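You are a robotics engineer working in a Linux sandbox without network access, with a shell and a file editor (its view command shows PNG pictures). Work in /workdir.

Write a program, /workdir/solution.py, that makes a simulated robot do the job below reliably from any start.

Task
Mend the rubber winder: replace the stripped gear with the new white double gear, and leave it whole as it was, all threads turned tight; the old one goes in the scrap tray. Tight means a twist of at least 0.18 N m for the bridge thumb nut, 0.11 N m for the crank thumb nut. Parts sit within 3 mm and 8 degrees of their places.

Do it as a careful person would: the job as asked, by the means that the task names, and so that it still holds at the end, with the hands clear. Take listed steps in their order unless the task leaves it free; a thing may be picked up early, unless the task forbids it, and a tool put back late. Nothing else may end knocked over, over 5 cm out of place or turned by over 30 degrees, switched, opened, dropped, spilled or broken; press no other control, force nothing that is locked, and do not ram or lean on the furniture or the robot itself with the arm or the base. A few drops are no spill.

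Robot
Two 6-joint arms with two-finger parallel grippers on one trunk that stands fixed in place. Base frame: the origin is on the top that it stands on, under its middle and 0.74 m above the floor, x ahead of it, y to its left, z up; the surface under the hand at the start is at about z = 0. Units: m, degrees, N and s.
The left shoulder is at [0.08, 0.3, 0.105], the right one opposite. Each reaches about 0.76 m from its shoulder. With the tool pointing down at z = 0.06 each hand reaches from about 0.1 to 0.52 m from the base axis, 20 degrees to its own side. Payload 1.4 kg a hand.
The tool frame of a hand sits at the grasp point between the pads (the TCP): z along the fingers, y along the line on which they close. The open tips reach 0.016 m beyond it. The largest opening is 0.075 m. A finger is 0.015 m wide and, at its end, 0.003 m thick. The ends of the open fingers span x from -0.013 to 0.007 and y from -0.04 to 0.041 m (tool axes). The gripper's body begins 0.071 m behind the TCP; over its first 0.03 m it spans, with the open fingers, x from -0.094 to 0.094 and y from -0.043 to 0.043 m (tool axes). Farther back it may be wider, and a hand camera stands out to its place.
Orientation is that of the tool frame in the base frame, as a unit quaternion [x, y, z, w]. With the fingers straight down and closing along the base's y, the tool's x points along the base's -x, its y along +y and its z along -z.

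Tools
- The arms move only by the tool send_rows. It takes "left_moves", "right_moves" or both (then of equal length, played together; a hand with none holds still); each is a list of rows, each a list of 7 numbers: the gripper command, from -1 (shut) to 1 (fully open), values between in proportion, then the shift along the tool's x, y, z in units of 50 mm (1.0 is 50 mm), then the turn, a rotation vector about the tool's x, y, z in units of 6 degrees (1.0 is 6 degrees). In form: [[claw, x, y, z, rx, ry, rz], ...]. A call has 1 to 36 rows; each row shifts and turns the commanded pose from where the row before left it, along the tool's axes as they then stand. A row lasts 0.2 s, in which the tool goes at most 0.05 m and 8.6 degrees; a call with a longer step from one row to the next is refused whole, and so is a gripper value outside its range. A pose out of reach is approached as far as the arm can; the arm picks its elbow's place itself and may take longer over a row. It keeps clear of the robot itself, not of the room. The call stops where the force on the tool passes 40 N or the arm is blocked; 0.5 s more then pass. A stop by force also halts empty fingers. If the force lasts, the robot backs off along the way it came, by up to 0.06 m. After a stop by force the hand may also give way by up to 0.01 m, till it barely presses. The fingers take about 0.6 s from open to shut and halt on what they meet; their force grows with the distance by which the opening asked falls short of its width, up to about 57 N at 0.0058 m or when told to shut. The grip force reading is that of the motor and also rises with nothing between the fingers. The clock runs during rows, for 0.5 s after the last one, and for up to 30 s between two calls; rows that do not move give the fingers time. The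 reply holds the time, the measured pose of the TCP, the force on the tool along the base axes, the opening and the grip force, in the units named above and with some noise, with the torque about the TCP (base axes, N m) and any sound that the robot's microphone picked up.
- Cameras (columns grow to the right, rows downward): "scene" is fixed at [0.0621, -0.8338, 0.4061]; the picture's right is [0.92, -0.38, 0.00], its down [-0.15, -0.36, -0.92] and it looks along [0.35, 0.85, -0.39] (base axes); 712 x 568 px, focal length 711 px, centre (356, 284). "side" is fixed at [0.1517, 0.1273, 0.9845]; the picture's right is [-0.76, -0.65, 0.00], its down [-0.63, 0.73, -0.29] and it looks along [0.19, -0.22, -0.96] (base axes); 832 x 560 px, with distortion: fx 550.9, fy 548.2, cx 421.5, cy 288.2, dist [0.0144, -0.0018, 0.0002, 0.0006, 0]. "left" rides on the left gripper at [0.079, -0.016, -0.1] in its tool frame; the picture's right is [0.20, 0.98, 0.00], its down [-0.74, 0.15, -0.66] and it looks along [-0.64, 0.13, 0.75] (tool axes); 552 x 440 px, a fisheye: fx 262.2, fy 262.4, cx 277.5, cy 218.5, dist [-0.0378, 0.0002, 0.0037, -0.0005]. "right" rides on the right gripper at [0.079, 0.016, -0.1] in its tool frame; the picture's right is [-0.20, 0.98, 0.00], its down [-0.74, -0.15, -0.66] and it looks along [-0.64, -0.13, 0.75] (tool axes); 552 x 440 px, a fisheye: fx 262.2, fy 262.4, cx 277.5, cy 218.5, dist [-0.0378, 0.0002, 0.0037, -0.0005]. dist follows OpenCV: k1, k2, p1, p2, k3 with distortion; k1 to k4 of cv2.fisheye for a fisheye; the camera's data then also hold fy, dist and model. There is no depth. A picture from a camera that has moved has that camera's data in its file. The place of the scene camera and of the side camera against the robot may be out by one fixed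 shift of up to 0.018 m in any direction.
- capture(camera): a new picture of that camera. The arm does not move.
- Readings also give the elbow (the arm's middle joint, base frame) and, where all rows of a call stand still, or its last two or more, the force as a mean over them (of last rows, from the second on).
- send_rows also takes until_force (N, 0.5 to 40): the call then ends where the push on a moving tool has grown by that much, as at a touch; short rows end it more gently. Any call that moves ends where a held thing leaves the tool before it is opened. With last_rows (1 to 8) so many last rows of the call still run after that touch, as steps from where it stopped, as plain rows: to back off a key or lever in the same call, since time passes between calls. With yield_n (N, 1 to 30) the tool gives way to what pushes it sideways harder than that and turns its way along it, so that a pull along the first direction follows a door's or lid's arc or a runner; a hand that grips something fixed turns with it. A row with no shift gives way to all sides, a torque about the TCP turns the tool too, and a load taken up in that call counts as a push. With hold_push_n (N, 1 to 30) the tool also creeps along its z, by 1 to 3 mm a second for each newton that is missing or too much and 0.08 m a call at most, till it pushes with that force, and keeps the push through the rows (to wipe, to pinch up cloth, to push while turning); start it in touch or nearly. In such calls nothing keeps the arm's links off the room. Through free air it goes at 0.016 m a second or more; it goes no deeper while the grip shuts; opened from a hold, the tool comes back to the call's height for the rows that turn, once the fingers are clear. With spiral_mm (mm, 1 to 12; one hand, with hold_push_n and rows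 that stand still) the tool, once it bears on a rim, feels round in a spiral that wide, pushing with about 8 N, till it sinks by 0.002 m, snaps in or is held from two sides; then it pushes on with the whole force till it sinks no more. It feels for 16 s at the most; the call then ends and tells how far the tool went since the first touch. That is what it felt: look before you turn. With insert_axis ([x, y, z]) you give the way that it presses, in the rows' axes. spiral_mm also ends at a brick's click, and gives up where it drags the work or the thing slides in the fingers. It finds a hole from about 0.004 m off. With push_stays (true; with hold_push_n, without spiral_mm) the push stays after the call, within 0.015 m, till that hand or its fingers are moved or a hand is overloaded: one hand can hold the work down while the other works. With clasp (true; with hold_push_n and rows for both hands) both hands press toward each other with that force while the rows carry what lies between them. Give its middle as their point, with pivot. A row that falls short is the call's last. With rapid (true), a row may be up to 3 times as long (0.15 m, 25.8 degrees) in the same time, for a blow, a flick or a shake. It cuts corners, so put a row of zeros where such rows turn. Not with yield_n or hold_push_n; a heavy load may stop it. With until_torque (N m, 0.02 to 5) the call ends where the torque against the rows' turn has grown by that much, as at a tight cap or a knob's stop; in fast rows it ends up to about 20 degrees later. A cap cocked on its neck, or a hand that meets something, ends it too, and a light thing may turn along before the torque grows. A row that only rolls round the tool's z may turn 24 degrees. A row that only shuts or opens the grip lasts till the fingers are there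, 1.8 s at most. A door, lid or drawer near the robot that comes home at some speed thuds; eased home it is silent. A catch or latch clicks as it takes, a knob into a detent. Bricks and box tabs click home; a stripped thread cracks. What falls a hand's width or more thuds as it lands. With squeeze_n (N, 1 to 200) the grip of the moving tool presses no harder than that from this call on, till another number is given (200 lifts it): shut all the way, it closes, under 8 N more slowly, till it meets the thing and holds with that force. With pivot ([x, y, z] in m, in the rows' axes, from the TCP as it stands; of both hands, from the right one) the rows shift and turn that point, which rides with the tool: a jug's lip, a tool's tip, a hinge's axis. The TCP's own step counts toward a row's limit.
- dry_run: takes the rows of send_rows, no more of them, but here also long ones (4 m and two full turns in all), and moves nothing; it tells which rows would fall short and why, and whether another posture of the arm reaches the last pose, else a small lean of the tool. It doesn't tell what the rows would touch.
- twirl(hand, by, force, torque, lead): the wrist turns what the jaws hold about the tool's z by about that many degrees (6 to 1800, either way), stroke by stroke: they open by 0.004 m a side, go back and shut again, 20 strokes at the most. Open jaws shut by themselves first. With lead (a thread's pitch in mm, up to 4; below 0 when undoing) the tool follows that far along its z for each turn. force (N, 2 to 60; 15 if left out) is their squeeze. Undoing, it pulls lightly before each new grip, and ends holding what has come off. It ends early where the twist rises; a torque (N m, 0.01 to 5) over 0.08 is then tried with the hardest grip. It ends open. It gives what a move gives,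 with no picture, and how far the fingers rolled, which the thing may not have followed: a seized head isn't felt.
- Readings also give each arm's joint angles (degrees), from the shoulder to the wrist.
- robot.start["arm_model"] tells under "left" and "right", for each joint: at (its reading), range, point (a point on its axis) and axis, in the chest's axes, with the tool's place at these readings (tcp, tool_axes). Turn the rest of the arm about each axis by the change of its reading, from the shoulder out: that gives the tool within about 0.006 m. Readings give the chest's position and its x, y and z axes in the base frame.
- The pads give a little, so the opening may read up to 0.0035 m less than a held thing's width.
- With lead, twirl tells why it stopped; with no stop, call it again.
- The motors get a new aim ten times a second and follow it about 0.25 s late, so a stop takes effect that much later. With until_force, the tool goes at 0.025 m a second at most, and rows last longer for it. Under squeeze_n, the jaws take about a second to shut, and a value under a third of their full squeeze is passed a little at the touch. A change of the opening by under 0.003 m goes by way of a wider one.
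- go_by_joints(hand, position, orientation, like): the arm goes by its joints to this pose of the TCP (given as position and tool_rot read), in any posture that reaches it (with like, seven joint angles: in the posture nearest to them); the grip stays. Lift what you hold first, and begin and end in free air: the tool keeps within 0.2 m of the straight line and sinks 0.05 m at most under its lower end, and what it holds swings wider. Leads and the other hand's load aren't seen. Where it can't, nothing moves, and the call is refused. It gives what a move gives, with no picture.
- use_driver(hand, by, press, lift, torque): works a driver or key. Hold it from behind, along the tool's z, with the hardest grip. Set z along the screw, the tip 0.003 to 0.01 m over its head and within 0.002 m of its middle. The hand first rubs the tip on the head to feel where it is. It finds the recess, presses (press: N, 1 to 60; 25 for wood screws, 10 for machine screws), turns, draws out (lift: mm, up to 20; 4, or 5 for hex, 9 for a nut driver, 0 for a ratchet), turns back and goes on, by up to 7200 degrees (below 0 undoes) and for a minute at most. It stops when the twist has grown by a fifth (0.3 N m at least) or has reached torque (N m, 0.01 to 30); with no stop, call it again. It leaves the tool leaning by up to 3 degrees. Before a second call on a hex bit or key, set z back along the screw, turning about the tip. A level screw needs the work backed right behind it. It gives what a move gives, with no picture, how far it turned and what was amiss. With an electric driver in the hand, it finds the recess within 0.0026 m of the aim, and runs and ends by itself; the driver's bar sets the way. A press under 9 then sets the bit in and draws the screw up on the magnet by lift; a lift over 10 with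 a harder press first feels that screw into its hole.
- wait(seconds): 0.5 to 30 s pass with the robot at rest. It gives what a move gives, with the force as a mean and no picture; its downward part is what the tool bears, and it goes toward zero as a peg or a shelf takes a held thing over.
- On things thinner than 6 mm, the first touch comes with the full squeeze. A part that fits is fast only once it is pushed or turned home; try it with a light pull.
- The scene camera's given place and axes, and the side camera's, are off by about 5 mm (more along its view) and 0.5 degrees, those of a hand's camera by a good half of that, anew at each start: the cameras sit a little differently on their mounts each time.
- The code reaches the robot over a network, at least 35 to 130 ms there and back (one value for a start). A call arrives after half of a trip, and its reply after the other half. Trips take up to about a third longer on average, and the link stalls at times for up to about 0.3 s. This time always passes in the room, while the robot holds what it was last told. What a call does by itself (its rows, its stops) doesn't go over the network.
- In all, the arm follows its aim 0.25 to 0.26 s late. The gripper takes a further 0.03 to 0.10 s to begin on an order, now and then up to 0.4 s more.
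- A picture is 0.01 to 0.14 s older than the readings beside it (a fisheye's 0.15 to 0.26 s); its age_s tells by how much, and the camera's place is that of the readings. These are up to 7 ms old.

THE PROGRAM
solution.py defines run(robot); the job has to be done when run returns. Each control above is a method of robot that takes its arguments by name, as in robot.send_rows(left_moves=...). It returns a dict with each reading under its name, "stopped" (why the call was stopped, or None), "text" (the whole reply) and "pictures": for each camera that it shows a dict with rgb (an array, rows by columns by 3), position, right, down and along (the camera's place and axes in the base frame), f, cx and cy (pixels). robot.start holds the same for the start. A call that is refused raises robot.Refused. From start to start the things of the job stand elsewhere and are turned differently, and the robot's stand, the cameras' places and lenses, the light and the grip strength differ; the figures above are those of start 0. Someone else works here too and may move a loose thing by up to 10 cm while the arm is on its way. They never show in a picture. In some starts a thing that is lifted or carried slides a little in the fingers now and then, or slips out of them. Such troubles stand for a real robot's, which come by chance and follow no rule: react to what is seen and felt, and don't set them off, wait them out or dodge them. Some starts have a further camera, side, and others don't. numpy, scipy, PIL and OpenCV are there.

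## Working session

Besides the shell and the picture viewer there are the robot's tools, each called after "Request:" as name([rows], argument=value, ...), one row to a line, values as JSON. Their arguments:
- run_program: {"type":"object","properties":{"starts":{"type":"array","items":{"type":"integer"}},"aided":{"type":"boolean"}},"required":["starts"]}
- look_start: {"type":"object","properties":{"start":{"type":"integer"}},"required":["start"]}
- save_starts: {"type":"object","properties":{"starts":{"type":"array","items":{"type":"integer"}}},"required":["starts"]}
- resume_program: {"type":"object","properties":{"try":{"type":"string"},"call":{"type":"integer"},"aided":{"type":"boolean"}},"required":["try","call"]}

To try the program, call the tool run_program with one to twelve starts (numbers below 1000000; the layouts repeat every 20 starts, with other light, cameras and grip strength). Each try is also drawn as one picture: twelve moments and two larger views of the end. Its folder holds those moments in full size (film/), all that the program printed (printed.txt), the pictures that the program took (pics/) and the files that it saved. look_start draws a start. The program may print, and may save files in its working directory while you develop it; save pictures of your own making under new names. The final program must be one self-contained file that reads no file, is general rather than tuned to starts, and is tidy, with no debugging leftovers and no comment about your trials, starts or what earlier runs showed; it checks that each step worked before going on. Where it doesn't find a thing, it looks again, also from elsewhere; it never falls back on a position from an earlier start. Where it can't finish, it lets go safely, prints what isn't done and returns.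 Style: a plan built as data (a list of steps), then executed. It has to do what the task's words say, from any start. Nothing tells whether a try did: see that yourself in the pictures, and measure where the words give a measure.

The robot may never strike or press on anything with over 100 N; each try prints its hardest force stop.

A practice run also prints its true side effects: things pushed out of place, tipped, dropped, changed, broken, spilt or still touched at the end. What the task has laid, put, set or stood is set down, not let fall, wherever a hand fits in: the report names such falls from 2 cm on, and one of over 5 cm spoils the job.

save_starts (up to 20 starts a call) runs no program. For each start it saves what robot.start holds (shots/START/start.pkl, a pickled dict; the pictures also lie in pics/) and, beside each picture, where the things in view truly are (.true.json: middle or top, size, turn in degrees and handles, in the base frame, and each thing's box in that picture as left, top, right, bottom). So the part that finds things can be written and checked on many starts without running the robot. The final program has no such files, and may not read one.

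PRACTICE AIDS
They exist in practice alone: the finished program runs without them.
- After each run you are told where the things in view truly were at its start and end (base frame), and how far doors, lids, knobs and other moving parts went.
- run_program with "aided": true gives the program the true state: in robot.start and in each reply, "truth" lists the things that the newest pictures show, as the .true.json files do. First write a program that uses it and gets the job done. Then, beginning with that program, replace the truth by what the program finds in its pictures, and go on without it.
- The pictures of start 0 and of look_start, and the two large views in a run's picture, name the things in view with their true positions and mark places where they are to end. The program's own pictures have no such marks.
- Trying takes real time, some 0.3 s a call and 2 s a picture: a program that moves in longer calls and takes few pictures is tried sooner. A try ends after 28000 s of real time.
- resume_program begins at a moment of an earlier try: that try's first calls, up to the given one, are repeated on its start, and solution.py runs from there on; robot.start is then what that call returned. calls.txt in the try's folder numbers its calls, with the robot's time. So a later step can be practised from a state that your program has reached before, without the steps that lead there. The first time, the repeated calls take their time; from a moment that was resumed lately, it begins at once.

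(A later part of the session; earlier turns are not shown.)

```bash
cd /workdir; cat src/h_job.py
```

```text
# ---------------------------------------------------------------- the job

class Job(Handling):
    """The steps of the plan. Each one raises Trouble unless it has seen or felt that it worked,
    and may then be begun again."""
    SPARE_TWIST = 0.18
    CRANK_REST = at(-30, 170, MAT_Z)
    PATIENCE = 7000.0

    def __init__(self, robot):
        super().__init__(robot)
        self.trestles = None

    def survey(self, part):
        """Finds the winder on the mat's grid, where the camera sits on the hand, and a loose part."""
        hand = self.right
        if not hand.fixes:
            self.find_origin(hand)
            self.set_mount(hand, ((-60, -200), (20, -250), (60, -170)))
        if part.lost:
            self.seek(hand, part)

    def find_origin(self, hand):
        hand.go(tool_at(*hand.pose[:2, 3], 190))
        for place in ((255, -200), (230, -120), (250, -280), (300, -200)):
            hand.go(tool_at(*place, 190, 0, 8))
            view = hand.picture()
            view.pose = view.fit_to_mat(at(-330, 170, 0) @ view.pose, inverse(hand.mount)[:3, 3])
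            shift = None if view.pose is None else find_winder(view)
            if shift is not None:
                pose = at(*-shift, 0) @ view.pose
                hand.base = at(*(pose @ inverse(hand.mount) - hand.pose)[:2, 3], 0)
                hand.fixes.append((hand.joints, pose))
                hand.calibrate()
                self.left.base = hand.base
                return
        raise Trouble("the winder is not to be seen")

    def find_square(self, hand):
        """Finds where on the mat the other hand is."""
        hand.go(tool_at(*hand.pose[:2, 3], 180))
        for place in np.array([[-20, 300], [10, 250], [-50, 230]]):
            hand.go(tool_at(*place, 180, hand.bearing(place)[0], 8))
            view = hand.look()
            if view.placed:
                return self.check_square(hand, view)
        raise Trouble("the mat is not to be seen")

    def check_square(self, hand, view):
        """The mat's grid repeats, so the things on it must tell over which square a hand is."""
        def merit(shift):
            return sum(part.shape.fit([(view, view.fingers)], at(*shift, 0) @ part.pose, np.eye(4), [1, 1, 0, 0, 0, 0])[1][0]
                       for part in things)

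        things = [Part("mat", MAT)] + [part for part in self.lying() if not part.holds or part.on_winder]
        shift = max(combinations(*[[0, GRID_STEP, -GRID_STEP]] * 2), key=merit)
        hand.note("say", text=f"SQUARE {shift}")
        if view.placed and shift.any():
            hand.fixes, self.views = [(hand.joints, at(*-shift, 0) @ view.pose)], []
            hand.calibrate()

    def set_mount(self, hand, places):
        shifts = []
        for place in places:
            self.travel(hand, tool_at(*place, 90, hand.bearing(np.array(place))[0]), 0)
            shifts.append(fit_mount(hand.look(), hand.mount, hand.opening)[0][:3, 3])
        hand.mount = frame(hand.mount[:3, :3], np.median(shifts, 0))
        hand.calibrate()

    def put_aside(self, hand, pose):
        part = hand.load
        self.set_down(hand, pose)
        if part.lost:
            raise Trouble(f"the {part.name} does not stand as it was put")

    def park(self, part):
        hand, zone = self.right, self.BOTH_HANDS if part.name == "old gear" else self.RIGHT_HAND
        self.fetch(hand, part)
        self.put_aside(hand, self.free_spot(hand, part, hand.grasp, zones=(zone, self.ANYWHERE)))

    def bring_over(self, part):
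        """Sees to it that a part lies where the left hand reaches it."""
        hand = self.right
        if hand.load is None:
            self.peer(hand, part.middle)
            self.take_stock(hand, part)
        if hand.load or tilt_of(part.pose) > 10 or self.left.bearing(part.middle)[1] > self.BOTH_HANDS[1]:
            self.park(part)

    def trestle_for(self, nut):
        """The place on the mat where a bridge nut is to carry one end of the bridge."""
        if self.trestles is None:
            bridge = self.parts["bridge"]
            self.trestles = self.free_spot(self.right, bridge, inverse(bridge.grip(0)), zones=(self.RIGHT_HAND, self.ANYWHERE))
            self.reserved.append(apply(raised(self.trestles, 14), BRIDGE.rims))
        return self.trestles @ at(0, 50 * np.sign(nut.home[1, 3]), 0)

    def make_trestle(self, nut):
        hand = self.right
        self.fetch(hand, nut)
        self.put_aside(hand, self.turned_clear(hand, self.trestle_for(nut)))

    def park_on_trestles(self, part):
        """Lays the thin bridge on its nuts, where the jaws get a good hold of it again."""
        hand, nuts = self.right, [self.parts["left nut"], self.parts["right nut"]]
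        for nut in nuts:
            if hand.load is not part and np.linalg.norm((nut.pose - self.trestle_for(nut))[:3, 3]) > 10:
                self.make_trestle(nut)
        self.fetch(hand, part)
        left, right = (nut.pose[:3, 3] for nut in nuts)
        self.put_aside(hand, at(*(left + right) / 2 + 14 * UP, np.degrees(np.arctan2(*(left - right)[:2] * [-1, 1]))))

    def park_on_peg(self, part):
        """Sets the crank, which cannot stand alone, on its rest."""
        hand, rest = self.right, self.CRANK_REST
        self.fetch(hand, part)
        self.thread(hand, rest, 21, [21])
        found = self.match(self.let_go(hand), part, rest, 3.2)
        if found is None:
            part.lost = True
            raise Trouble(f"the {part.name} is not on its rest")
        part.pose = found

    def put_on(self, part):
        """Slides a part down its pin to its place; a nut, to where its thread begins."""
        hand, gear = self.right, self.parts["drive gear"]
        if hand.load is None and part.is_seated:
            part.pose = raised(part.pose, min(0, (part.seat - part.pose)[2, 3]))
            return
        if part.shape is CRANK:
            if np.linalg.norm((part.pose - self.CRANK_REST)[:3, 3]) > 10 or hand.load:
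                self.park_on_peg(part)
            found = self.match(self.peer(hand, gear.middle, 0, 90), gear, gear.pose, 0.8, 24)
            gear.pose = gear.pose if found is None else found
        self.fetch(hand, part)
        if part.twist:
            seat = self.turned_clear(hand, part.seat)
        else:
            seat = self.turned_for(hand, part.home, part.heading, part.period)
        key = wrap(yaw_of(gear.pose) - yaw_of(seat), 90) if part.shape is CRANK else 0
        self.thread(hand, seat @ at(0, 0, 0, key), part.first, part.gates)
        if abs(key) > 2:
            hand.go(seat @ inverse(hand.grasp), step=4)
        view = self.let_go(hand)
        found = self.match_on_pin(view, part, raised(part.pose, (seat - part.pose)[2, 3]))
        if found is None or found[2, 3] > seat[2, 3] + 2:
            part.lost = True
            raise Trouble(f"the {part.name} does not sit in its place")
        part.pose = raised(found, (seat - found)[2, 3])

    def scrap(self, part):
        """The left hand lays a part in the tray."""
        hand, tray = self.left, self.parts["tray"]
        if not hand.fixes:
            self.withdraw(self.right)
            self.find_square(hand)
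            self.set_mount(hand, ((-60, 400), (40, 380), (40, 250)))
        if hand.load is None:
            self.find_tray(hand, self.peer(hand, tray.middle, 0, 130))
        self.fetch(hand, part)
        self.put_aside(hand, self.turned_for(hand, raised(tray.pose, 4), hand.bearing(tray.middle)[0]))
        self.find_tray(hand, self.peer(hand, tray.middle, 0, 130))
        if (np.abs(apply(inverse(tray.pose) @ part.pose, part.shape.rims)) > [46, 61, 30]).any():
            raise Trouble(f"the {part.name} is not in the tray")

    def find_tray(self, hand, view):
        tray = self.parts["tray"]
        found = self.match(view, tray, tray.pose, 6, 6)
        if found is None:
            self.seek(hand, tray)
        else:
            tray.pose = found

    def withdraw(self, hand):
        """Takes a hand clear of the work, to its own side."""
        place = hand.foot + at(0, 0, 0, 20 if hand is self.left else -20)[:3, 0] * 260
        self.travel(hand, tool_at(*place[:2], 150), 0)

    def stand_clear(self, _):
        for hand in (self.right, self.left):
            self.withdraw(hand)

    # ------------------------------------------------------------ nuts

    def sweep(self, hand, nut):
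        """The widest range of yaws through which the open jaws can turn round a nut."""
        obstacles = self.obstacles(nut)
        obstacles = obstacles[obstacles[:, 2] > nut.home[2, 3] + 19]
        yaws = hand.bearing(nut.home[:3, 3])[0] + around(105, 5)
        runs = ndimage.label([headroom(obstacles, hand.gripper(at(*nut.home[:3, 3]) @ nut.grip(yaw), nut.width + 11), 2) > 0
                              for yaw in yaws])[0]
        yaws = yaws[runs == np.bincount(runs)[1:].argmax() + 1]
        return yaws[0], yaws[-1]

    def surround(self, hand, nut, yaw):
        self.reach_for(hand, nut, nut.grip(yaw - yaw_of(nut.pose)), nut.width)

    def swing_back(self, hand, nut, yaw):
        """Swings the open jaws round a nut to a yaw, and gives the tool's place for gripping it."""
        place = (nut.pose @ nut.grip(0))[:3, 3] + 1.5 * UP
        hand.send(hand.jaw_rows(nut.width + 11) + hand.swing_rows(place, yaw_of(hand.pose), yaw), rapid=True)
        return place

    def spin(self, hand, nut, start, end, turns, squeezes):
        """Turns a nut in strokes from one yaw to the other. `squeezes` are how much narrower than the nut
        the jaws are set in the first stroke and in the others."""
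        rise = (end - start) / 360
        for count in range(int(np.ceil(turns / abs(rise) - 0.01))):
            place = self.swing_back(hand, nut, start)
            nut.pose = raised(nut.pose, np.clip(rise, -self.height_of(nut), THREAD - self.height_of(nut)))
            hand.send(hand.jaw_rows(nut.width - squeezes[count > 0]) + hand.swing_rows(place + rise * UP, start, end), rapid=True)
            hand.note("say", text=f"stroke {count} twist {hand.twist:.3f} gf {hand.reply['right_grip_force']}")
            if count % 3 == 0:
                hand.look()

    @staticmethod
    def height_of(nut):
        return (nut.pose - nut.home)[2, 3]

    def unscrew(self, nut):
        """Ends with the nut off its thread, in the hand."""
        hand = self.right
        if hand.load or not nut.on_winder:
            return
        low, high = self.sweep(hand, nut)
        self.surround(hand, nut, low)
        turns = THREAD + 0.3 - self.height_of(nut)
        for _ in range(8):
            self.spin(hand, nut, low, high, turns, (5, 2.8))
            hand.grip(nut.width + PLAY)
            self.surround(hand, nut, (low + high) / 2)
            self.close_on(hand, nut)
            start = hand.pose
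            for pull in (9, 15):
                hand.go(raised(start, pull), step=4)
                if hand.pose[2, 3] > start[2, 3] + 4:
                    return
            hand.load, turns = None, 0.5
        raise Trouble(f"the {nut.name} does not come off")

    def screw(self, nut):
        """Runs a nut down with a light grip, then turns it on in small steps till it is tight with some twist
        to spare. That is done with the hand square to the arm, where the arm's friction shows least in the twist."""
        hand, enough = self.right, nut.twist + self.SPARE_TWIST
        if hand.load or not nut.on_winder:
            self.put_on(nut)
        low, high = self.sweep(hand, nut)
        self.surround(hand, nut, high)
        self.spin(hand, nut, high, low, self.height_of(nut), (2.5, 2.5))
        high = np.clip(hand.bearing(nut.middle)[0] + 20, low + 45, high)
        low = max(low, high - 50)
        for _ in range(6):
            place, yaw, twist = self.swing_back(hand, nut, high), high, 0.0
            hand.grip(None, 35)
            while yaw > low + 5 and twist < enough:
                step = min(yaw - low, 3 if twist > 0.13 else 8)
                hand.send(hand.swing_rows(place, yaw, yaw - step, 30))
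                yaw, twist = yaw - step, -hand.twist
                hand.note("say", text=f"tighten {yaw:.0f} {yaw_of(hand.pose):.1f} twist {hand.twist:.3f} gf {hand.reply['right_grip_force']}")
            hand.grip(nut.width + 12, 200)
            if twist >= enough:
                break
        hand.go(raised(hand.pose, self.HOVER + 6), step=6)
        found = self.match_on_pin(self.look(hand), nut, raised(nut.home, 2.5))
        if found is None or twist < enough or (found - nut.home)[2, 3] > 2:
            nut.pose, nut.lost = (nut.pose, True) if found is None else (found, False)
            raise Trouble(f"the {nut.name} is not down and tight")

    # ------------------------------------------------------------ when things go wrong

    def attempt(self, step, part, tries=10):
        """Does a step, beginning it again after trouble. True if it worked."""
        hand, landmark = (self.left, self.parts["tray"]) if step is Job.scrap else (self.right, self.parts["frame"])
        for count in range(tries):
            if count and hand.reply["t"] > self.PATIENCE:
                break
            try:
                if hand.fixes and hand.load is None:
                    hand.aim_anew()
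                    if count:
                        self.check_square(hand, self.peer(hand, landmark.middle, 0, 120))
                    self.take_stock(hand, part)
                step(self, part)
                return True
            except (Trouble, hand.robot.Refused, ValueError, cv2.error) as trouble:
                print(f"Trouble: {trouble}.")
                hand.note("say", text=f"TROUBLE {trouble}")
                if hand.load is None:
                    with suppress(Trouble):
                        hand.grip(max(hand.opening, hand.width + PLAY), 200)
        return False

    def give_up(self):
        """Sets down what is held, and takes the hands clear."""
        for hand in (self.right, self.left):
            if hand.load:
                with suppress(Trouble):
                    self.lift(hand)
                    self.stand_up(hand)
            with suppress(Trouble):
                if hand.load:
                    self.let_go(hand)
                if hand.fixes:
                    self.withdraw(hand)


PLAN = [
    (Job.survey, "new gear"),
    (Job.unscrew, "crank nut"), (Job.park, "crank nut"),
    (Job.park_on_peg, "crank"),
    (Job.unscrew, "left nut"), (Job.make_trestle, "left nut"),
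    (Job.unscrew, "right nut"), (Job.make_trestle, "right nut"),
    (Job.park_on_trestles, "bridge"),
    (Job.park, "spacer"),
    (Job.park, "drive gear"),
    (Job.park, "old gear"),
    (Job.put_on, "new gear"),
    (Job.put_on, "drive gear"),
    (Job.put_on, "spacer"),
    (Job.put_on, "bridge"),
    (Job.put_on, "right nut"), (Job.screw, "right nut"),
    (Job.put_on, "left nut"), (Job.screw, "left nut"),
    (Job.put_on, "crank"),
    (Job.put_on, "crank nut"), (Job.screw, "crank nut"),
    (Job.bring_over, "old gear"), (Job.scrap, "old gear"),
    (Job.stand_clear, "frame"),
]


def run(robot):
    job = Job(robot)
    for index, (step, name) in enumerate(PLAN):
        if not job.attempt(step, job.parts[name]):
            job.give_up()
            print("Not done:", "; ".join(f"{step.__name__.replace('_', ' ')}: {name}" for step, name in PLAN[index:]))
            return
    print("The winder is mended, and the stripped gear is in the scrap tray.")
```

```bash
cd /workdir; grep -n "note\|truth\|open(\|imwrite\|pickle" solution.py | head; ls runs | tail -20
```

```text
028_start78
028_start79
028_start80
028_start81
028_start82
028_start83
028_start84
028_start85
029_start200
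029_start201
029_start202
029_start204
029_start205
029_start209
029_start210
029_start211
029_start213
029_start215
029_start218
029_start219
```

Request:
run_program(starts=[223,226,227,228,232,234,236,237,242,249,244,255], aided=false)

```text
start 223: the program ran to its end; ended at 1436 s after 690 calls; force stops 0; side effects: none; picture: runs/030_start223/film.png
truly, at the start (base frame, m): pinion middle [0.355, -0.12, 0.068], turned -90.0 degrees; white double gear middle [0.228, -0.278, 0.019], turned 159.0 degrees; drive gear middle [0.355, -0.2, 0.082], turned -90.0 degrees; gear bridge middle [0.355, -0.171, 0.086], turned -90.0 degrees; crank middle [0.355, -0.174, 0.115], turned -90.0 degrees; bridge thumb nut middle [0.355, -0.094, 0.096], turned -90.0 degrees; bridge thumb nut middle [0.355, -0.248, 0.096], turned -90.0 degrees; crank thumb nut middle [0.355, -0.2, 0.123], turned -90.0 degrees; stripped gear middle [0.355, -0.16, 0.063], turned -90.0 degrees; scrap tray top [0.325, 0.16, 0.013], turned -90.0 degrees; winder frame middle [0.355, -0.17, 0.071], turned -90.0 degrees; winder board middle [0.395, -0.17, 0.014], turned -90.0 degrees; scrap tray middle [0.325, 0.16, 0.022], turned -90.0 degrees; winder leaflet middle [0.685, -0.17, 0.133], turned -90.0 degrees; ring weight middle [0.335, -0.71, 0.01], turned -90.0 degrees
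truly, at the end (base frame, m): pinion middle [0.355, -0.12, 0.068], turned -90.0 degrees; white double gear middle [0.355, -0.16, 0.063], turned 162.0 degrees; drive gear middle [0.354, -0.2, 0.082], turned -89.0 degrees; gear bridge middle [0.354, -0.171, 0.086], turned -90.0 degrees; crank middle [0.354, -0.174, 0.115], turned -89.0 degrees; bridge thumb nut middle [0.355, -0.094, 0.096], turned -29.0 degrees; bridge thumb nut middle [0.355, -0.248, 0.096], turned 106.0 degrees; crank thumb nut middle [0.355, -0.2, 0.123], turned 10.0 degrees; stripped gear middle [0.324, 0.159, 0.023], turned -118.0 degrees; scrap tray top [0.325, 0.16, 0.013], turned -90.0 degrees; winder frame middle [0.355, -0.17, 0.071], turned -90.0 degrees; scrap tray middle [0.325, 0.16, 0.022], turned -90.0 degrees; winder board middle [0.395, -0.17, 0.014], turned -90.0 degrees; ring weight middle [0.335, -0.71, 0.01], turned -90.0 degrees; ring weight middle [0.27, -0.71, 0.01], turned -90.0 degrees; bare wing panel middle [0.139, -0.695, 0.014], turned 90.0 degrees
The winder is mended, and the stripped gear is in the scrap tray.

start 226: the program ran to its end; ended at 1694 s after 765 calls; force stops 0; side effects: none; picture: runs/030_start226/film.png
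truly, at the start (base frame, m): pinion middle [0.355, -0.12, 0.068], turned -90.0 degrees; white double gear middle [0.232, -0.269, 0.019], turned 118.0 degrees; drive gear middle [0.355, -0.2, 0.082], turned -90.0 degrees; gear bridge middle [0.355, -0.171, 0.086], turned -90.0 degrees; crank middle [0.355, -0.174, 0.115], turned -90.0 degrees; bridge thumb nut middle [0.355, -0.094, 0.096], turned -90.0 degrees; bridge thumb nut middle [0.355, -0.248, 0.096], turned -90.0 degrees; crank thumb nut middle [0.355, -0.2, 0.123], turned -90.0 degrees; stripped gear middle [0.355, -0.16, 0.063], turned -90.0 degrees; scrap tray top [0.325, 0.16, 0.013], turned -90.0 degrees; winder frame middle [0.355, -0.17, 0.071], turned -90.0 degrees; winder board middle [0.395, -0.17, 0.014], turned -90.0 degrees; scrap tray middle [0.325, 0.16, 0.022], turned -90.0 degrees; winder leaflet middle [0.685, -0.17, 0.133], turned -90.0 degrees; ring weight middle [0.335, -0.71, 0.01], turned -90.0 degrees; ring weight middle [0.27, -0.71, 0.01], turned -90.0 degrees
truly, at the end (base frame, m): pinion middle [0.355, -0.12, 0.068], turned -113.0 degrees; white double gear middle [0.355, -0.16, 0.063], turned -156.0 degrees; drive gear middle [0.355, -0.2, 0.082], turned -92.0 degrees; gear bridge middle [0.355, -0.171, 0.086], turned -90.0 degrees; crank middle [0.356, -0.174, 0.115], turned -92.0 degrees; bridge thumb nut middle [0.355, -0.094, 0.096], turned 97.0 degrees; bridge thumb nut middle [0.355, -0.248, 0.096], turned 78.0 degrees; crank thumb nut middle [0.355, -0.2, 0.123], turned 44.0 degrees; stripped gear middle [0.323, 0.162, 0.023], turned -118.0 degrees; scrap tray top [0.325, 0.16, 0.013], turned -90.0 degrees; winder frame middle [0.355, -0.17, 0.071], turned -90.0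 degrees; scrap tray middle [0.325, 0.16, 0.022], turned -90.0 degrees; winder board middle [0.395, -0.17, 0.014], turned -90.0 degrees; ring weight middle [0.335, -0.71, 0.01], turned -90.0 degrees; ring weight middle [0.27, -0.71, 0.01], turned -90.0 degrees; bare wing panel middle [0.139, -0.695, 0.014], turned 90.0 degrees
Trouble: the bridge has slipped out.
Trouble: the spacer is not where it was.
Trouble: the drive gear does not go onto its pin.
The winder is mended, and the stripped gear is in the scrap tray.

start 227: the program ran to its end; ended at 1392 s after 663 calls; force stops 0; side effects: none; picture: runs/030_start227/film.png
truly, at the start (base frame, m): pinion middle [0.355, -0.12, 0.068], turned -90.0 degrees; white double gear middle [0.287, -0.331, 0.019], turned 16.0 degrees; drive gear middle [0.355, -0.2, 0.082], turned -90.0 degrees; gear bridge middle [0.355, -0.171, 0.086], turned -90.0 degrees; crank middle [0.355, -0.174, 0.115], turned -90.0 degrees; bridge thumb nut middle [0.355, -0.094, 0.096], turned -90.0 degrees; bridge thumb nut middle [0.355, -0.248, 0.096], turned -90.0 degrees; crank thumb nut middle [0.355, -0.2, 0.123], turned -90.0 degrees; stripped gear middle [0.355, -0.16, 0.063], turned -90.0 degrees; scrap tray top [0.325, 0.16, 0.013], turned -90.0 degrees; winder frame middle [0.355, -0.17, 0.071], turned -90.0 degrees; winder board middle [0.395, -0.17, 0.014], turned -90.0 degrees; scrap tray middle [0.325, 0.16, 0.022], turned -90.0 degrees; winder leaflet middle [0.685, -0.17, 0.133], turned -90.0 degrees; ring weight middle [0.335, -0.71, 0.01], turned -90.0 degrees
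truly, at the end (base frame, m): pinion middle [0.354, -0.12, 0.068], turned -90.0 degrees; white double gear middle [0.355, -0.16, 0.063], turned 90.0 degrees; drive gear middle [0.354, -0.2, 0.082], turned -89.0 degrees; gear bridge middle [0.354, -0.171, 0.086], turned -90.0 degrees; crank middle [0.353, -0.174, 0.115], turned -89.0 degrees; bridge thumb nut middle [0.355, -0.094, 0.096], turned 26.0 degrees; bridge thumb nut middle [0.354, -0.248, 0.096], turned 99.0 degrees; crank thumb nut middle [0.354, -0.2, 0.123], turned 43.0 degrees; stripped gear middle [0.324, 0.16, 0.023], turned -118.0 degrees; scrap tray top [0.325, 0.16, 0.013], turned -90.0 degrees; winder frame middle [0.354, -0.17, 0.071], turned -90.0 degrees; scrap tray middle [0.325, 0.16, 0.022], turned -90.0 degrees; winder board middle [0.395, -0.17, 0.014], turned -90.0 degrees; ring weight middle [0.335, -0.71, 0.01], turned -90.0 degrees; ring weight middle [0.27, -0.71, 0.01], turned -90.0 degrees; bare wing panel middle [0.139, -0.695, 0.014], turned 90.0 degrees
The winder is mended, and the stripped gear is in the scrap tray.

start 228: the program ran to its end; ended at 1456 s after 676 calls; force stops 0; side effects: none; picture: runs/030_start228/film.png
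truly, at the start (base frame, m): pinion middle [0.355, -0.12, 0.068], turned -90.0 degrees; white double gear middle [0.23, -0.365, 0.019], turned -125.0 degrees; drive gear middle [0.355, -0.2, 0.082], turned -90.0 degrees; gear bridge middle [0.355, -0.171, 0.086], turned -90.0 degrees; crank middle [0.355, -0.174, 0.115], turned -90.0 degrees; bridge thumb nut middle [0.355, -0.094, 0.096], turned -90.0 degrees; bridge thumb nut middle [0.355, -0.248, 0.096], turned -90.0 degrees; crank thumb nut middle [0.355, -0.2, 0.123], turned -90.0 degrees; stripped gear middle [0.355, -0.16, 0.063], turned -90.0 degrees; scrap tray top [0.325, 0.16, 0.013], turned -90.0 degrees; winder frame middle [0.355, -0.17, 0.071], turned -90.0 degrees; winder board middle [0.395, -0.17, 0.014], turned -90.0 degrees; scrap tray middle [0.325, 0.16, 0.022], turned -90.0 degrees; winder leaflet middle [0.688, -0.176, 0.133], turned -90.0 degrees; ring weight middle [0.335, -0.71, 0.01], turned -90.0 degrees; ring weight middle [0.27, -0.71, 0.01], turned -90.0 degrees
truly, at the end (base frame, m): pinion middle [0.355, -0.12, 0.068], turned -91.0 degrees; white double gear middle [0.355, -0.16, 0.063], turned -90.0 degrees; drive gear middle [0.355, -0.2, 0.082], turned -90.0 degrees; gear bridge middle [0.355, -0.171, 0.086], turned -90.0 degrees; crank middle [0.355, -0.174, 0.115], turned -90.0 degrees; bridge thumb nut middle [0.355, -0.094, 0.096], turned 3.0 degrees; bridge thumb nut middle [0.355, -0.248, 0.096], turned 84.0 degrees; crank thumb nut middle [0.355, -0.2, 0.123], turned 43.0 degrees; stripped gear middle [0.325, 0.159, 0.023], turned -117.0 degrees; scrap tray top [0.325, 0.16, 0.013], turned -90.0 degrees; winder frame middle [0.355, -0.17, 0.071], turned -90.0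 degrees; scrap tray middle [0.325, 0.16, 0.022], turned -90.0 degrees; winder board middle [0.395, -0.17, 0.014], turned -90.0 degrees; ring weight middle [0.335, -0.71, 0.01], turned -90.0 degrees; ring weight middle [0.27, -0.71, 0.01], turned -90.0 degrees; bare wing panel middle [0.139, -0.695, 0.014], turned 90.0 degrees
Trouble: the spacer is not where it was.
The winder is mended, and the stripped gear is in the scrap tray.

start 232: the program ran to its end; ended at 1442 s after 690 calls; force stops 0; side effects: none; picture: runs/030_start232/film.png
truly, at the start (base frame, m): pinion middle [0.355, -0.12, 0.068], turned -90.0 degrees; white double gear middle [0.237, -0.364, 0.019], turned 10.0 degrees; drive gear middle [0.355, -0.2, 0.082], turned -90.0 degrees; gear bridge middle [0.355, -0.171, 0.086], turned -90.0 degrees; crank middle [0.355, -0.174, 0.115], turned -90.0 degrees; bridge thumb nut middle [0.355, -0.094, 0.096], turned -90.0 degrees; bridge thumb nut middle [0.355, -0.248, 0.096], turned -90.0 degrees; crank thumb nut middle [0.355, -0.2, 0.123], turned -90.0 degrees; stripped gear middle [0.355, -0.16, 0.063], turned -90.0 degrees; scrap tray top [0.325, 0.16, 0.013], turned -90.0 degrees; winder frame middle [0.355, -0.17, 0.071], turned -90.0 degrees; winder board middle [0.395, -0.17, 0.014], turned -90.0 degrees; scrap tray middle [0.325, 0.16, 0.022], turned -90.0 degrees; winder leaflet middle [0.685, -0.17, 0.133], turned -90.0 degrees; ring weight middle [0.335, -0.71, 0.01], turned -90.0 degrees; ring weight middle [0.27, -0.71, 0.01], turned -90.0 degrees
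truly, at the end (base frame, m): pinion middle [0.355, -0.12, 0.068], turned -159.0 degrees; white double gear middle [0.355, -0.16, 0.063], turned 75.0 degrees; drive gear middle [0.355, -0.2, 0.082], turned -96.0 degrees; gear bridge middle [0.355, -0.171, 0.086], turned -90.0 degrees; crank middle [0.358, -0.175, 0.115], turned -96.0 degrees; bridge thumb nut middle [0.355, -0.094, 0.096], turned 68.0 degrees; bridge thumb nut middle [0.355, -0.248, 0.096], turned 97.0 degrees; crank thumb nut middle [0.355, -0.2, 0.123], turned -38.0 degrees; stripped gear middle [0.323, 0.16, 0.023], turned -116.0 degrees; scrap tray top [0.325, 0.16, 0.013], turned -90.0 degrees; winder frame middle [0.355, -0.17, 0.071], turned -90.0 degrees; scrap tray middle [0.325, 0.16, 0.022], turned -90.0 degrees; winder board middle [0.395, -0.17, 0.014], turned -90.0 degrees; ring weight middle [0.335, -0.71, 0.01], turned -90.0 degrees; ring weight middle [0.27, -0.71, 0.01], turned -90.0 degrees; bare wing panel middle [0.139, -0.695, 0.014], turned 90.0 degrees
Trouble: the drive gear does not go onto its pin.
Trouble: the bridge does not go onto its pin.
The winder is mended, and the stripped gear is in the scrap tray.

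start 234: the program ran to its end; ended at 1533 s after 725 calls; force stops 0; side effects: none; picture: runs/030_start234/film.png
truly, at the start (base frame, m): pinion middle [0.355, -0.12, 0.068], turned -90.0 degrees; white double gear middle [0.263, -0.35, 0.019], turned 12.0 degrees; drive gear middle [0.355, -0.2, 0.082], turned -90.0 degrees; gear bridge middle [0.355, -0.171, 0.086], turned -90.0 degrees; crank middle [0.355, -0.174, 0.115], turned -90.0 degrees; bridge thumb nut middle [0.355, -0.094, 0.096], turned -90.0 degrees; bridge thumb nut middle [0.355, -0.248, 0.096], turned -90.0 degrees; crank thumb nut middle [0.355, -0.2, 0.123], turned -90.0 degrees; stripped gear middle [0.355, -0.16, 0.063], turned -90.0 degrees; scrap tray top [0.325, 0.16, 0.013], turned -90.0 degrees; winder frame middle [0.355, -0.17, 0.071], turned -90.0 degrees; winder board middle [0.395, -0.17, 0.014], turned -90.0 degrees; scrap tray middle [0.325, 0.16, 0.022], turned -90.0 degrees; winder leaflet middle [0.685, -0.17, 0.133], turned -90.0 degrees; ring weight middle [0.335, -0.71, 0.01], turned -90.0 degrees; ring weight middle [0.27, -0.71, 0.01], turned -90.0 degrees
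truly, at the end (base frame, m): pinion middle [0.355, -0.12, 0.068], turned -90.0 degrees; white double gear middle [0.355, -0.16, 0.063], turned 127.0 degrees; drive gear middle [0.355, -0.2, 0.082], turned -90.0 degrees; gear bridge middle [0.355, -0.172, 0.086], turned -90.0 degrees; crank middle [0.355, -0.174, 0.115], turned -90.0 degrees; bridge thumb nut middle [0.355, -0.094, 0.096], turned 99.0 degrees; bridge thumb nut middle [0.355, -0.248, 0.096], turned 72.0 degrees; crank thumb nut middle [0.355, -0.2, 0.123], turned -14.0 degrees; stripped gear middle [0.326, 0.158, 0.023], turned -118.0 degrees; scrap tray top [0.325, 0.16, 0.013], turned -90.0 degrees; winder frame middle [0.355, -0.17, 0.071], turned -90.0 degrees; scrap tray middle [0.325, 0.16, 0.022], turned -90.0 degrees; winder board middle [0.395, -0.17, 0.014], turned -90.0 degrees; ring weight middle [0.335, -0.71, 0.01], turned -90.0 degrees; ring weight middle [0.27, -0.71, 0.01], turned -90.0 degrees; bare wing panel middle [0.139, -0.695, 0.014], turned 90.0 degrees
Trouble: the crank does not sit in its place.
The winder is mended, and the stripped gear is in the scrap tray.

start 236: the program ran to its end; ended at 1980 s after 943 calls; force stops 0; side effects: none; picture: runs/030_start236/film.png
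truly, at the start (base frame, m): pinion middle [0.355, -0.12, 0.068], turned -90.0 degrees; white double gear middle [0.27, -0.384, 0.019], turned 99.0 degrees; drive gear middle [0.355, -0.2, 0.082], turned -90.0 degrees; spacer collar middle [0.355, -0.16, 0.078], turned -90.0 degrees; gear bridge middle [0.355, -0.171, 0.086], turned -90.0 degrees; crank middle [0.355, -0.174, 0.115], turned -90.0 degrees; bridge thumb nut middle [0.355, -0.094, 0.096], turned -90.0 degrees; bridge thumb nut middle [0.355, -0.248, 0.096], turned -90.0 degrees; crank thumb nut middle [0.355, -0.2, 0.123], turned -90.0 degrees; stripped gear middle [0.355, -0.16, 0.063], turned -90.0 degrees; scrap tray top [0.325, 0.16, 0.013], turned -90.0 degrees; winder frame middle [0.355, -0.17, 0.071], turned -90.0 degrees; winder board middle [0.395, -0.17, 0.014], turned -90.0 degrees; scrap tray middle [0.325, 0.16, 0.022], turned -90.0 degrees; winder leaflet middle [0.685, -0.17, 0.133], turned -90.0 degrees; ring weight middle [0.335, -0.71, 0.01], turned -90.0 degrees
truly, at the end (base frame, m): pinion middle [0.354, -0.12, 0.068], turned -121.0 degrees; white double gear middle [0.355, -0.16, 0.063], turned -149.0 degrees; drive gear middle [0.355, -0.2, 0.082], turned -94.0 degrees; gear bridge middle [0.355, -0.171, 0.086], turned -90.0 degrees; crank middle [0.356, -0.174, 0.115], turned -94.0 degrees; bridge thumb nut middle [0.355, -0.094, 0.096], turned 31.0 degrees; bridge thumb nut middle [0.355, -0.248, 0.096], turned 94.0 degrees; crank thumb nut middle [0.355, -0.2, 0.123], turned 41.0 degrees; stripped gear middle [0.326, 0.16, 0.023], turned -116.0 degrees; scrap tray top [0.325, 0.16, 0.013], turned -90.0 degrees; winder frame middle [0.355, -0.17, 0.071], turned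 -90.0 degrees; scrap tray middle [0.325, 0.16, 0.022], turned -90.0 degrees; winder board middle [0.395, -0.17, 0.014], turned -90.0 degrees; ring weight middle [0.335, -0.71, 0.01], turned -90.0 degrees; ring weight middle [0.27, -0.71, 0.01], turned -90.0 degrees; bare wing panel middle [0.139, -0.695, 0.014], turned 90.0 degrees
Trouble: the crank does not sit in its place.
Trouble: the crank does not sit in its place.
Trouble: the crank does not sit in its place.
Trouble: the crank has slipped out.
The winder is mended, and the stripped gear is in the scrap tray.

start 237: the program ran to its end; ended at 1573 s after 750 calls; force stops 0; side effects: none; picture: runs/030_start237/film.png
truly, at the start (base frame, m): pinion middle [0.305, -0.12, 0.068], turned -90.0 degrees; white double gear middle [0.319, -0.442, 0.019], turned 95.0 degrees; drive gear middle [0.305, -0.2, 0.082], turned -90.0 degrees; gear bridge middle [0.305, -0.171, 0.086], turned -90.0 degrees; crank middle [0.305, -0.174, 0.115], turned -90.0 degrees; bridge thumb nut middle [0.305, -0.094, 0.096], turned -90.0 degrees; bridge thumb nut middle [0.305, -0.248, 0.096], turned -90.0 degrees; crank thumb nut middle [0.305, -0.2, 0.123], turned -90.0 degrees; stripped gear middle [0.305, -0.16, 0.063], turned -90.0 degrees; scrap tray top [0.275, 0.16, 0.013], turned -90.0 degrees; winder board middle [0.345, -0.17, 0.014], turned -90.0 degrees; winder frame middle [0.305, -0.17, 0.071], turned -90.0 degrees; scrap tray middle [0.275, 0.16, 0.022], turned -90.0 degrees; winder leaflet middle [0.635, -0.17, 0.133], turned -90.0 degrees; ring weight middle [0.285, -0.71, 0.01], turned -90.0 degrees
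truly, at the end (base frame, m): pinion middle [0.305, -0.12, 0.068], turned -89.0 degrees; white double gear middle [0.305, -0.16, 0.063], turned -162.0 degrees; drive gear middle [0.305, -0.2, 0.082], turned -90.0 degrees; gear bridge middle [0.305, -0.171, 0.086], turned -90.0 degrees; crank middle [0.305, -0.174, 0.115], turned -90.0 degrees; bridge thumb nut middle [0.305, -0.094, 0.096], turned -23.0 degrees; bridge thumb nut middle [0.305, -0.248, 0.096], turned 114.0 degrees; crank thumb nut middle [0.305, -0.2, 0.123], turned 1.0 degrees; stripped gear middle [0.274, 0.16, 0.023], turned -52.0 degrees; scrap tray top [0.275, 0.16, 0.013], turned -90.0 degrees; winder frame middle [0.305, -0.17, 0.071], turned -90.0 degrees; scrap tray middle [0.275, 0.16, 0.022], turned -90.0 degrees; winder board middle [0.345, -0.17, 0.014], turned -90.0 degrees; ring weight middle [0.285, -0.71, 0.01], turned -90.0 degrees; ring weight middle [0.22, -0.71, 0.01], turned -90.0 degrees; winder leaflet middle [0.635, -0.17, 0.133], turned -90.0 degrees
Trouble: the crank does not sit in its place.
The winder is mended, and the stripped gear is in the scrap tray.

start 242: the program ran to its end; ended at 1380 s after 651 calls; force stops 0; side effects: none; picture: runs/030_start242/film.png
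truly, at the start (base frame, m): pinion middle [0.305, -0.12, 0.068], turned -90.0 degrees; white double gear middle [0.303, -0.381, 0.019], turned -56.0 degrees; drive gear middle [0.305, -0.2, 0.082], turned -90.0 degrees; gear bridge middle [0.305, -0.171, 0.086], turned -90.0 degrees; crank middle [0.305, -0.174, 0.115], turned -90.0 degrees; bridge thumb nut middle [0.305, -0.094, 0.096], turned -90.0 degrees; bridge thumb nut middle [0.305, -0.248, 0.096], turned -90.0 degrees; crank thumb nut middle [0.305, -0.2, 0.123], turned -90.0 degrees; stripped gear middle [0.305, -0.16, 0.063], turned -90.0 degrees; scrap tray top [0.275, 0.16, 0.013], turned -90.0 degrees; winder board middle [0.345, -0.17, 0.014], turned -90.0 degrees; winder frame middle [0.305, -0.17, 0.071], turned -90.0 degrees; scrap tray middle [0.275, 0.16, 0.022], turned -90.0 degrees; winder leaflet middle [0.635, -0.17, 0.133], turned -90.0 degrees; ring weight middle [0.285, -0.71, 0.01], turned -90.0 degrees
truly, at the end (base frame, m): pinion middle [0.305, -0.12, 0.068], turned -90.0 degrees; white double gear middle [0.304, -0.16, 0.063], turned 18.0 degrees; drive gear middle [0.304, -0.2, 0.082], turned -89.0 degrees; gear bridge middle [0.305, -0.171, 0.086], turned -90.0 degrees; crank middle [0.304, -0.174, 0.115], turned -89.0 degrees; bridge thumb nut middle [0.305, -0.094, 0.096], turned 19.0 degrees; bridge thumb nut middle [0.304, -0.248, 0.096], turned 121.0 degrees; crank thumb nut middle [0.304, -0.2, 0.123], turned 47.0 degrees; stripped gear middle [0.274, 0.158, 0.023], turned -51.0 degrees; scrap tray top [0.275, 0.16, 0.013], turned -90.0 degrees; winder frame middle [0.305, -0.17, 0.071], turned -90.0 degrees; scrap tray middle [0.275, 0.16, 0.022], turned -90.0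 degrees; winder board middle [0.345, -0.17, 0.014], turned -90.0 degrees; ring weight middle [0.285, -0.71, 0.01], turned -90.0 degrees; ring weight middle [0.22, -0.71, 0.01], turned -90.0 degrees; bare wing panel middle [0.089, -0.695, 0.014], turned 90.0 degrees
Trouble: the bridge does not go onto its pin.
Trouble: the right arm halted: stopped in row 15 (right hand): the held thing left the tool; the commanded pose is now the measured one.
The winder is mended, and the stripped gear is in the scrap tray.

start 249: the program ran to its end; ended at 1482 s after 692 calls; force stops 0; side effects: none; picture: runs/030_start249/film.png
truly, at the start (base frame, m): pinion middle [0.355, -0.17, 0.068], turned -90.0 degrees; white double gear middle [0.326, -0.377, 0.019], turned 69.0 degrees; drive gear middle [0.355, -0.25, 0.082], turned -90.0 degrees; gear bridge middle [0.355, -0.221, 0.086], turned -90.0 degrees; crank middle [0.355, -0.224, 0.115], turned -90.0 degrees; bridge thumb nut middle [0.355, -0.144, 0.096], turned -90.0 degrees; bridge thumb nut middle [0.355, -0.298, 0.096], turned -90.0 degrees; crank thumb nut middle [0.355, -0.25, 0.123], turned -90.0 degrees; stripped gear middle [0.355, -0.21, 0.063], turned -90.0 degrees; scrap tray top [0.325, 0.11, 0.013], turned -90.0 degrees; winder frame middle [0.355, -0.22, 0.071], turned -90.0 degrees; winder board middle [0.395, -0.22, 0.014], turned -90.0 degrees; scrap tray middle [0.325, 0.11, 0.022], turned -90.0 degrees; winder leaflet middle [0.685, -0.22, 0.133], turned -90.0 degrees
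truly, at the end (base frame, m): pinion middle [0.355, -0.17, 0.068], turned -90.0 degrees; white double gear middle [0.355, -0.21, 0.063], turned 162.0 degrees; drive gear middle [0.355, -0.25, 0.082], turned -90.0 degrees; gear bridge middle [0.355, -0.221, 0.086], turned -90.0 degrees; crank middle [0.355, -0.224, 0.115], turned -90.0 degrees; bridge thumb nut middle [0.355, -0.144, 0.096], turned 61.0 degrees; bridge thumb nut middle [0.355, -0.298, 0.096], turned 39.0 degrees; crank thumb nut middle [0.355, -0.25, 0.123], turned 38.0 degrees; stripped gear middle [0.326, 0.109, 0.023], turned -90.0 degrees; scrap tray top [0.325, 0.11, 0.013], turned -90.0 degrees; winder frame middle [0.355, -0.22, 0.071], turned -90.0 degrees; winder board middle [0.395, -0.22, 0.014], turned -90.0 degrees; scrap tray middle [0.325, 0.11, 0.022], turned -90.0 degrees; ring weight middle [0.335, -0.76, 0.01], turned -90.0 degrees; ring weight middle [0.27, -0.76, 0.01], turned -90.0 degrees; winder leaflet middle [0.685, -0.22, 0.133], turned -90.0 degrees
The winder is mended, and the stripped gear is in the scrap tray.

start 244: the program ran to its end; ended at 1556 s after 726 calls; force stops 0; side effects: none; picture: runs/030_start244/film.png
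truly, at the start (base frame, m): pinion middle [0.305, -0.12, 0.068], turned -90.0 degrees; white double gear middle [0.197, -0.257, 0.019], turned 137.0 degrees; drive gear middle [0.305, -0.2, 0.082], turned -90.0 degrees; gear bridge middle [0.305, -0.171, 0.086], turned -90.0 degrees; crank middle [0.305, -0.174, 0.115], turned -90.0 degrees; bridge thumb nut middle [0.305, -0.094, 0.096], turned -90.0 degrees; bridge thumb nut middle [0.305, -0.248, 0.096], turned -90.0 degrees; crank thumb nut middle [0.305, -0.2, 0.123], turned -90.0 degrees; stripped gear middle [0.305, -0.16, 0.063], turned -90.0 degrees; scrap tray top [0.275, 0.16, 0.013], turned -90.0 degrees; winder board middle [0.345, -0.17, 0.014], turned -90.0 degrees; winder frame middle [0.305, -0.17, 0.071], turned -90.0 degrees; scrap tray middle [0.275, 0.16, 0.022], turned -90.0 degrees; winder leaflet middle [0.635, -0.17, 0.133], turned -90.0 degrees; ring weight middle [0.285, -0.71, 0.01], turned -90.0 degrees
truly, at the end (base frame, m): pinion middle [0.304, -0.12, 0.068], turned -90.0 degrees; white double gear middle [0.305, -0.16, 0.063], turned -88.0 degrees; drive gear middle [0.304, -0.2, 0.082], turned -92.0 degrees; gear bridge middle [0.304, -0.171, 0.086], turned -90.0 degrees; crank middle [0.305, -0.174, 0.115], turned -92.0 degrees; bridge thumb nut middle [0.304, -0.094, 0.096], turned 27.0 degrees; bridge thumb nut middle [0.304, -0.248, 0.096], turned 113.0 degrees; crank thumb nut middle [0.304, -0.2, 0.123], turned 35.0 degrees; stripped gear middle [0.273, 0.158, 0.023], turned -51.0 degrees; scrap tray top [0.275, 0.16, 0.013], turned -90.0 degrees; winder frame middle [0.304, -0.17, 0.071], turned -90.0 degrees; winder board middle [0.345, -0.17, 0.014], turned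 -90.0 degrees; scrap tray middle [0.275, 0.16, 0.022], turned -90.0 degrees; ring weight middle [0.285, -0.71, 0.01], turned -90.0 degrees; ring weight middle [0.22, -0.71, 0.01], turned -90.0 degrees; winder leaflet middle [0.635, -0.17, 0.133], turned -90.0 degrees
Trouble: the bridge does not go onto its pin.
Trouble: the bridge does not go onto its pin.
The winder is mended, and the stripped gear is in the scrap tray.

start 255: the program ran to its end; ended at 1438 s after 694 calls; force stops 0; side effects: none; picture: runs/030_start255/film.png
truly, at the start (base frame, m): pinion middle [0.305, -0.02, 0.068], turned -90.0 degrees; white double gear middle [0.307, -0.319, 0.019], turned -168.0 degrees; drive gear middle [0.305, -0.1, 0.082], turned -90.0 degrees; gear bridge middle [0.305, -0.071, 0.086], turned -90.0 degrees; crank middle [0.305, -0.074, 0.115], turned -90.0 degrees; bridge thumb nut middle [0.305, 0.006, 0.096], turned -90.0 degrees; bridge thumb nut middle [0.305, -0.148, 0.096], turned -90.0 degrees; crank thumb nut middle [0.305, -0.1, 0.123], turned -90.0 degrees; stripped gear middle [0.305, -0.06, 0.063], turned -90.0 degrees; scrap tray top [0.275, 0.26, 0.013], turned -90.0 degrees; scrap tray middle [0.275, 0.26, 0.022], turned -90.0 degrees; winder board middle [0.345, -0.07, 0.014], turned -90.0 degrees; winder frame middle [0.305, -0.07, 0.071], turned -90.0 degrees; winder leaflet middle [0.635, -0.07, 0.133], turned -90.0 degrees; ring weight middle [0.285, -0.61, 0.01], turned -90.0 degrees; ring weight middle [0.22, -0.61, 0.01], turned -90.0 degrees
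truly, at the end (base frame, m): pinion middle [0.305, -0.02, 0.068], turned -90.0 degrees; white double gear middle [0.305, -0.06, 0.063], turned -90.0 degrees; drive gear middle [0.305, -0.1, 0.082], turned -89.0 degrees; gear bridge middle [0.305, -0.07, 0.086], turned -90.0 degrees; crank middle [0.304, -0.074, 0.115], turned -89.0 degrees; bridge thumb nut middle [0.305, 0.006, 0.096], turned 106.0 degrees; bridge thumb nut middle [0.305, -0.148, 0.096], turned 25.0 degrees; crank thumb nut middle [0.305, -0.1, 0.123], turned 37.0 degrees; stripped gear middle [0.272, 0.26, 0.023], turned -28.0 degrees; scrap tray top [0.275, 0.26, 0.013], turned -90.0 degrees; scrap tray middle [0.275, 0.26, 0.022], turned -90.0 degrees; ring weight middle [0.285, -0.61, 0.01], turned -90.0 degrees; ring weight middle [0.22, -0.61, 0.01], turned -90.0 degrees; ring weight middle [0.285, -0.675, 0.01], turned -90.0 degrees; ring weight middle [0.22, -0.675, 0.01], turned -90.0 degrees; winder frame middle [0.305, -0.07, 0.071], turned -90.0 degrees
Trouble: the left nut is not where it was.
The winder is mended, and the stripped gear is in the scrap tray.
```

```bash
cd /workdir; cat dev/t67.py; timeout 500 python dev/t67.py 030; ls pics | tail -5; cat dev/t69.py; ls runs/030_start236 | head
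```

```text
import sys,glob,json,numpy as np,cv2
sys.path.insert(0,'/workdir')
from sol_029 import *
C={2:(305,-170),4:(305,-170),10:(305,-170),17:(305,-170),1:(355,-70),19:(355,-70),15:(305,-70),9:(355,-220),11:(355,-220)}
M=frame(Rotation.from_matrix(np.array([[-.2,.98,0],[-.74,-.15,-.66],[-.64,-.13,.75]]).T).as_matrix(),[79,16,-100])
def listing(d):
    n=int(d.split('start')[1]); c=C.get(n%20,(355,-170)); out=[]
    for f in sorted(glob.glob(d+'/pics/*right.png'),key=lambda f:int(f.split('/')[-1].split('_')[0])):
        j=json.load(open(f[:-4]+'.json')); R=Rotation.from_matrix(np.array([j['right'],j['down'],j['along']]).T).as_matrix()
        pose=at(-c[0],-c[1],0)@frame(R,np.array(j['position'])*1e3); out.append((f,j,pose,pose@inverse(M)))
    return out
def view(e):
    f,j,pose,_=e; v=View(dict(j,rgb=cv2.imread(f)[...,::-1])); p=v.fit_to_mat(pose,inverse(M)[:3,3]); v.pose=pose if p is None else p; return v
def tile(e,point,size=80,out=240):
    v=view(e); f=e[0]; u=v.project(np.array(point,float)); im=cv2.resize(cv2.getRectSubPix(cv2.imread(f),(size,size),tuple(map(float,u))),(out,out),interpolation=cv2.INTER_CUBIC)
    cv2.putText(im,f.split('start')[1].replace('/pics/',' ')[:-10],(3,14),0,0.5,(0,255,0),1); return im
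def sheet(tiles,name,w=6):
    tiles=tiles+[tiles[0]*0]*(-len(tiles)%w); cv2.imwrite('/workdir/pics/%s.png'%name,np.vstack([np.hstack(tiles[i:i+w]) for i in range(0,len(tiles),w)]))
if __name__=='__main__':
    tiles=[]
    for d in sorted(glob.glob('/workdir/runs/%s_start*'%sys.argv[1])):
        L=[e for e in listing(d) if np.linalg.norm(e[3][:2,3]-[0,9])<12 and 100<e[3][2,3]<130 and abs(yaw_of(e[3])-70)<9]
        tiles.append(tile(L[-1],[0,10,76],130,300))
    sheet(tiles,'spacers_'+sys.argv[1],4)
m_right.png
m_scene.png
m_side.png
spacers_029.png
spacers_030.png
from t67 import *
import harness,core
class H:
    load=None; foot=np.array([-295,-130,0.])
    note=staticmethod(lambda kind,**d: print('   ',d.get('part'),harness.brief(d['at']),'s%.2f c%s'%(d['score'],round(d['colour'],2)),end='') if kind=='match' else None)
tiles=[]
for d in sorted(glob.glob('/workdir/runs/029_start*')):
    L=listing(d)
    for a,b in zip(L[:-1],L[1:]):
        for name,p,z,y,op in (('crank',[0,-34],(105,124),88,32),('spacer',[0,9],(88,100),70,25.5)):
            if int(b[0].split('/')[-1].split('_')[0])>370 and all(np.linalg.norm(e[3][:2,3]-p)<9 and abs(yaw_of(e[3])-y)<9 for e in (a,b)) and z[0]<a[3][2,3]<z[1] and 18<(b[3]-a[3])[2,3]<27:
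                job=core.Job.__new__(core.Job); job.parts=core.make_parts(); job.right=job.left=H
                for k in ['crank nut','old gear']+['crank','bridge','left nut','right nut']*(name=='spacer'): job.parts[k].lost=True
                v=view(b); v.fingers=fingers(v.pose@inverse(M),op); part=job.parts[name]; print(b[0].split('start')[1],end='')
                print(' ',job.match_on_pin(v,part,part.home) is not None)
                if name=='crank': tiles.append(tile(b,[0,-15,110],200,300))
sheet(tiles,'m1',5)
calls.txt
film
film.png
pics
printed.txt
solution.py
```

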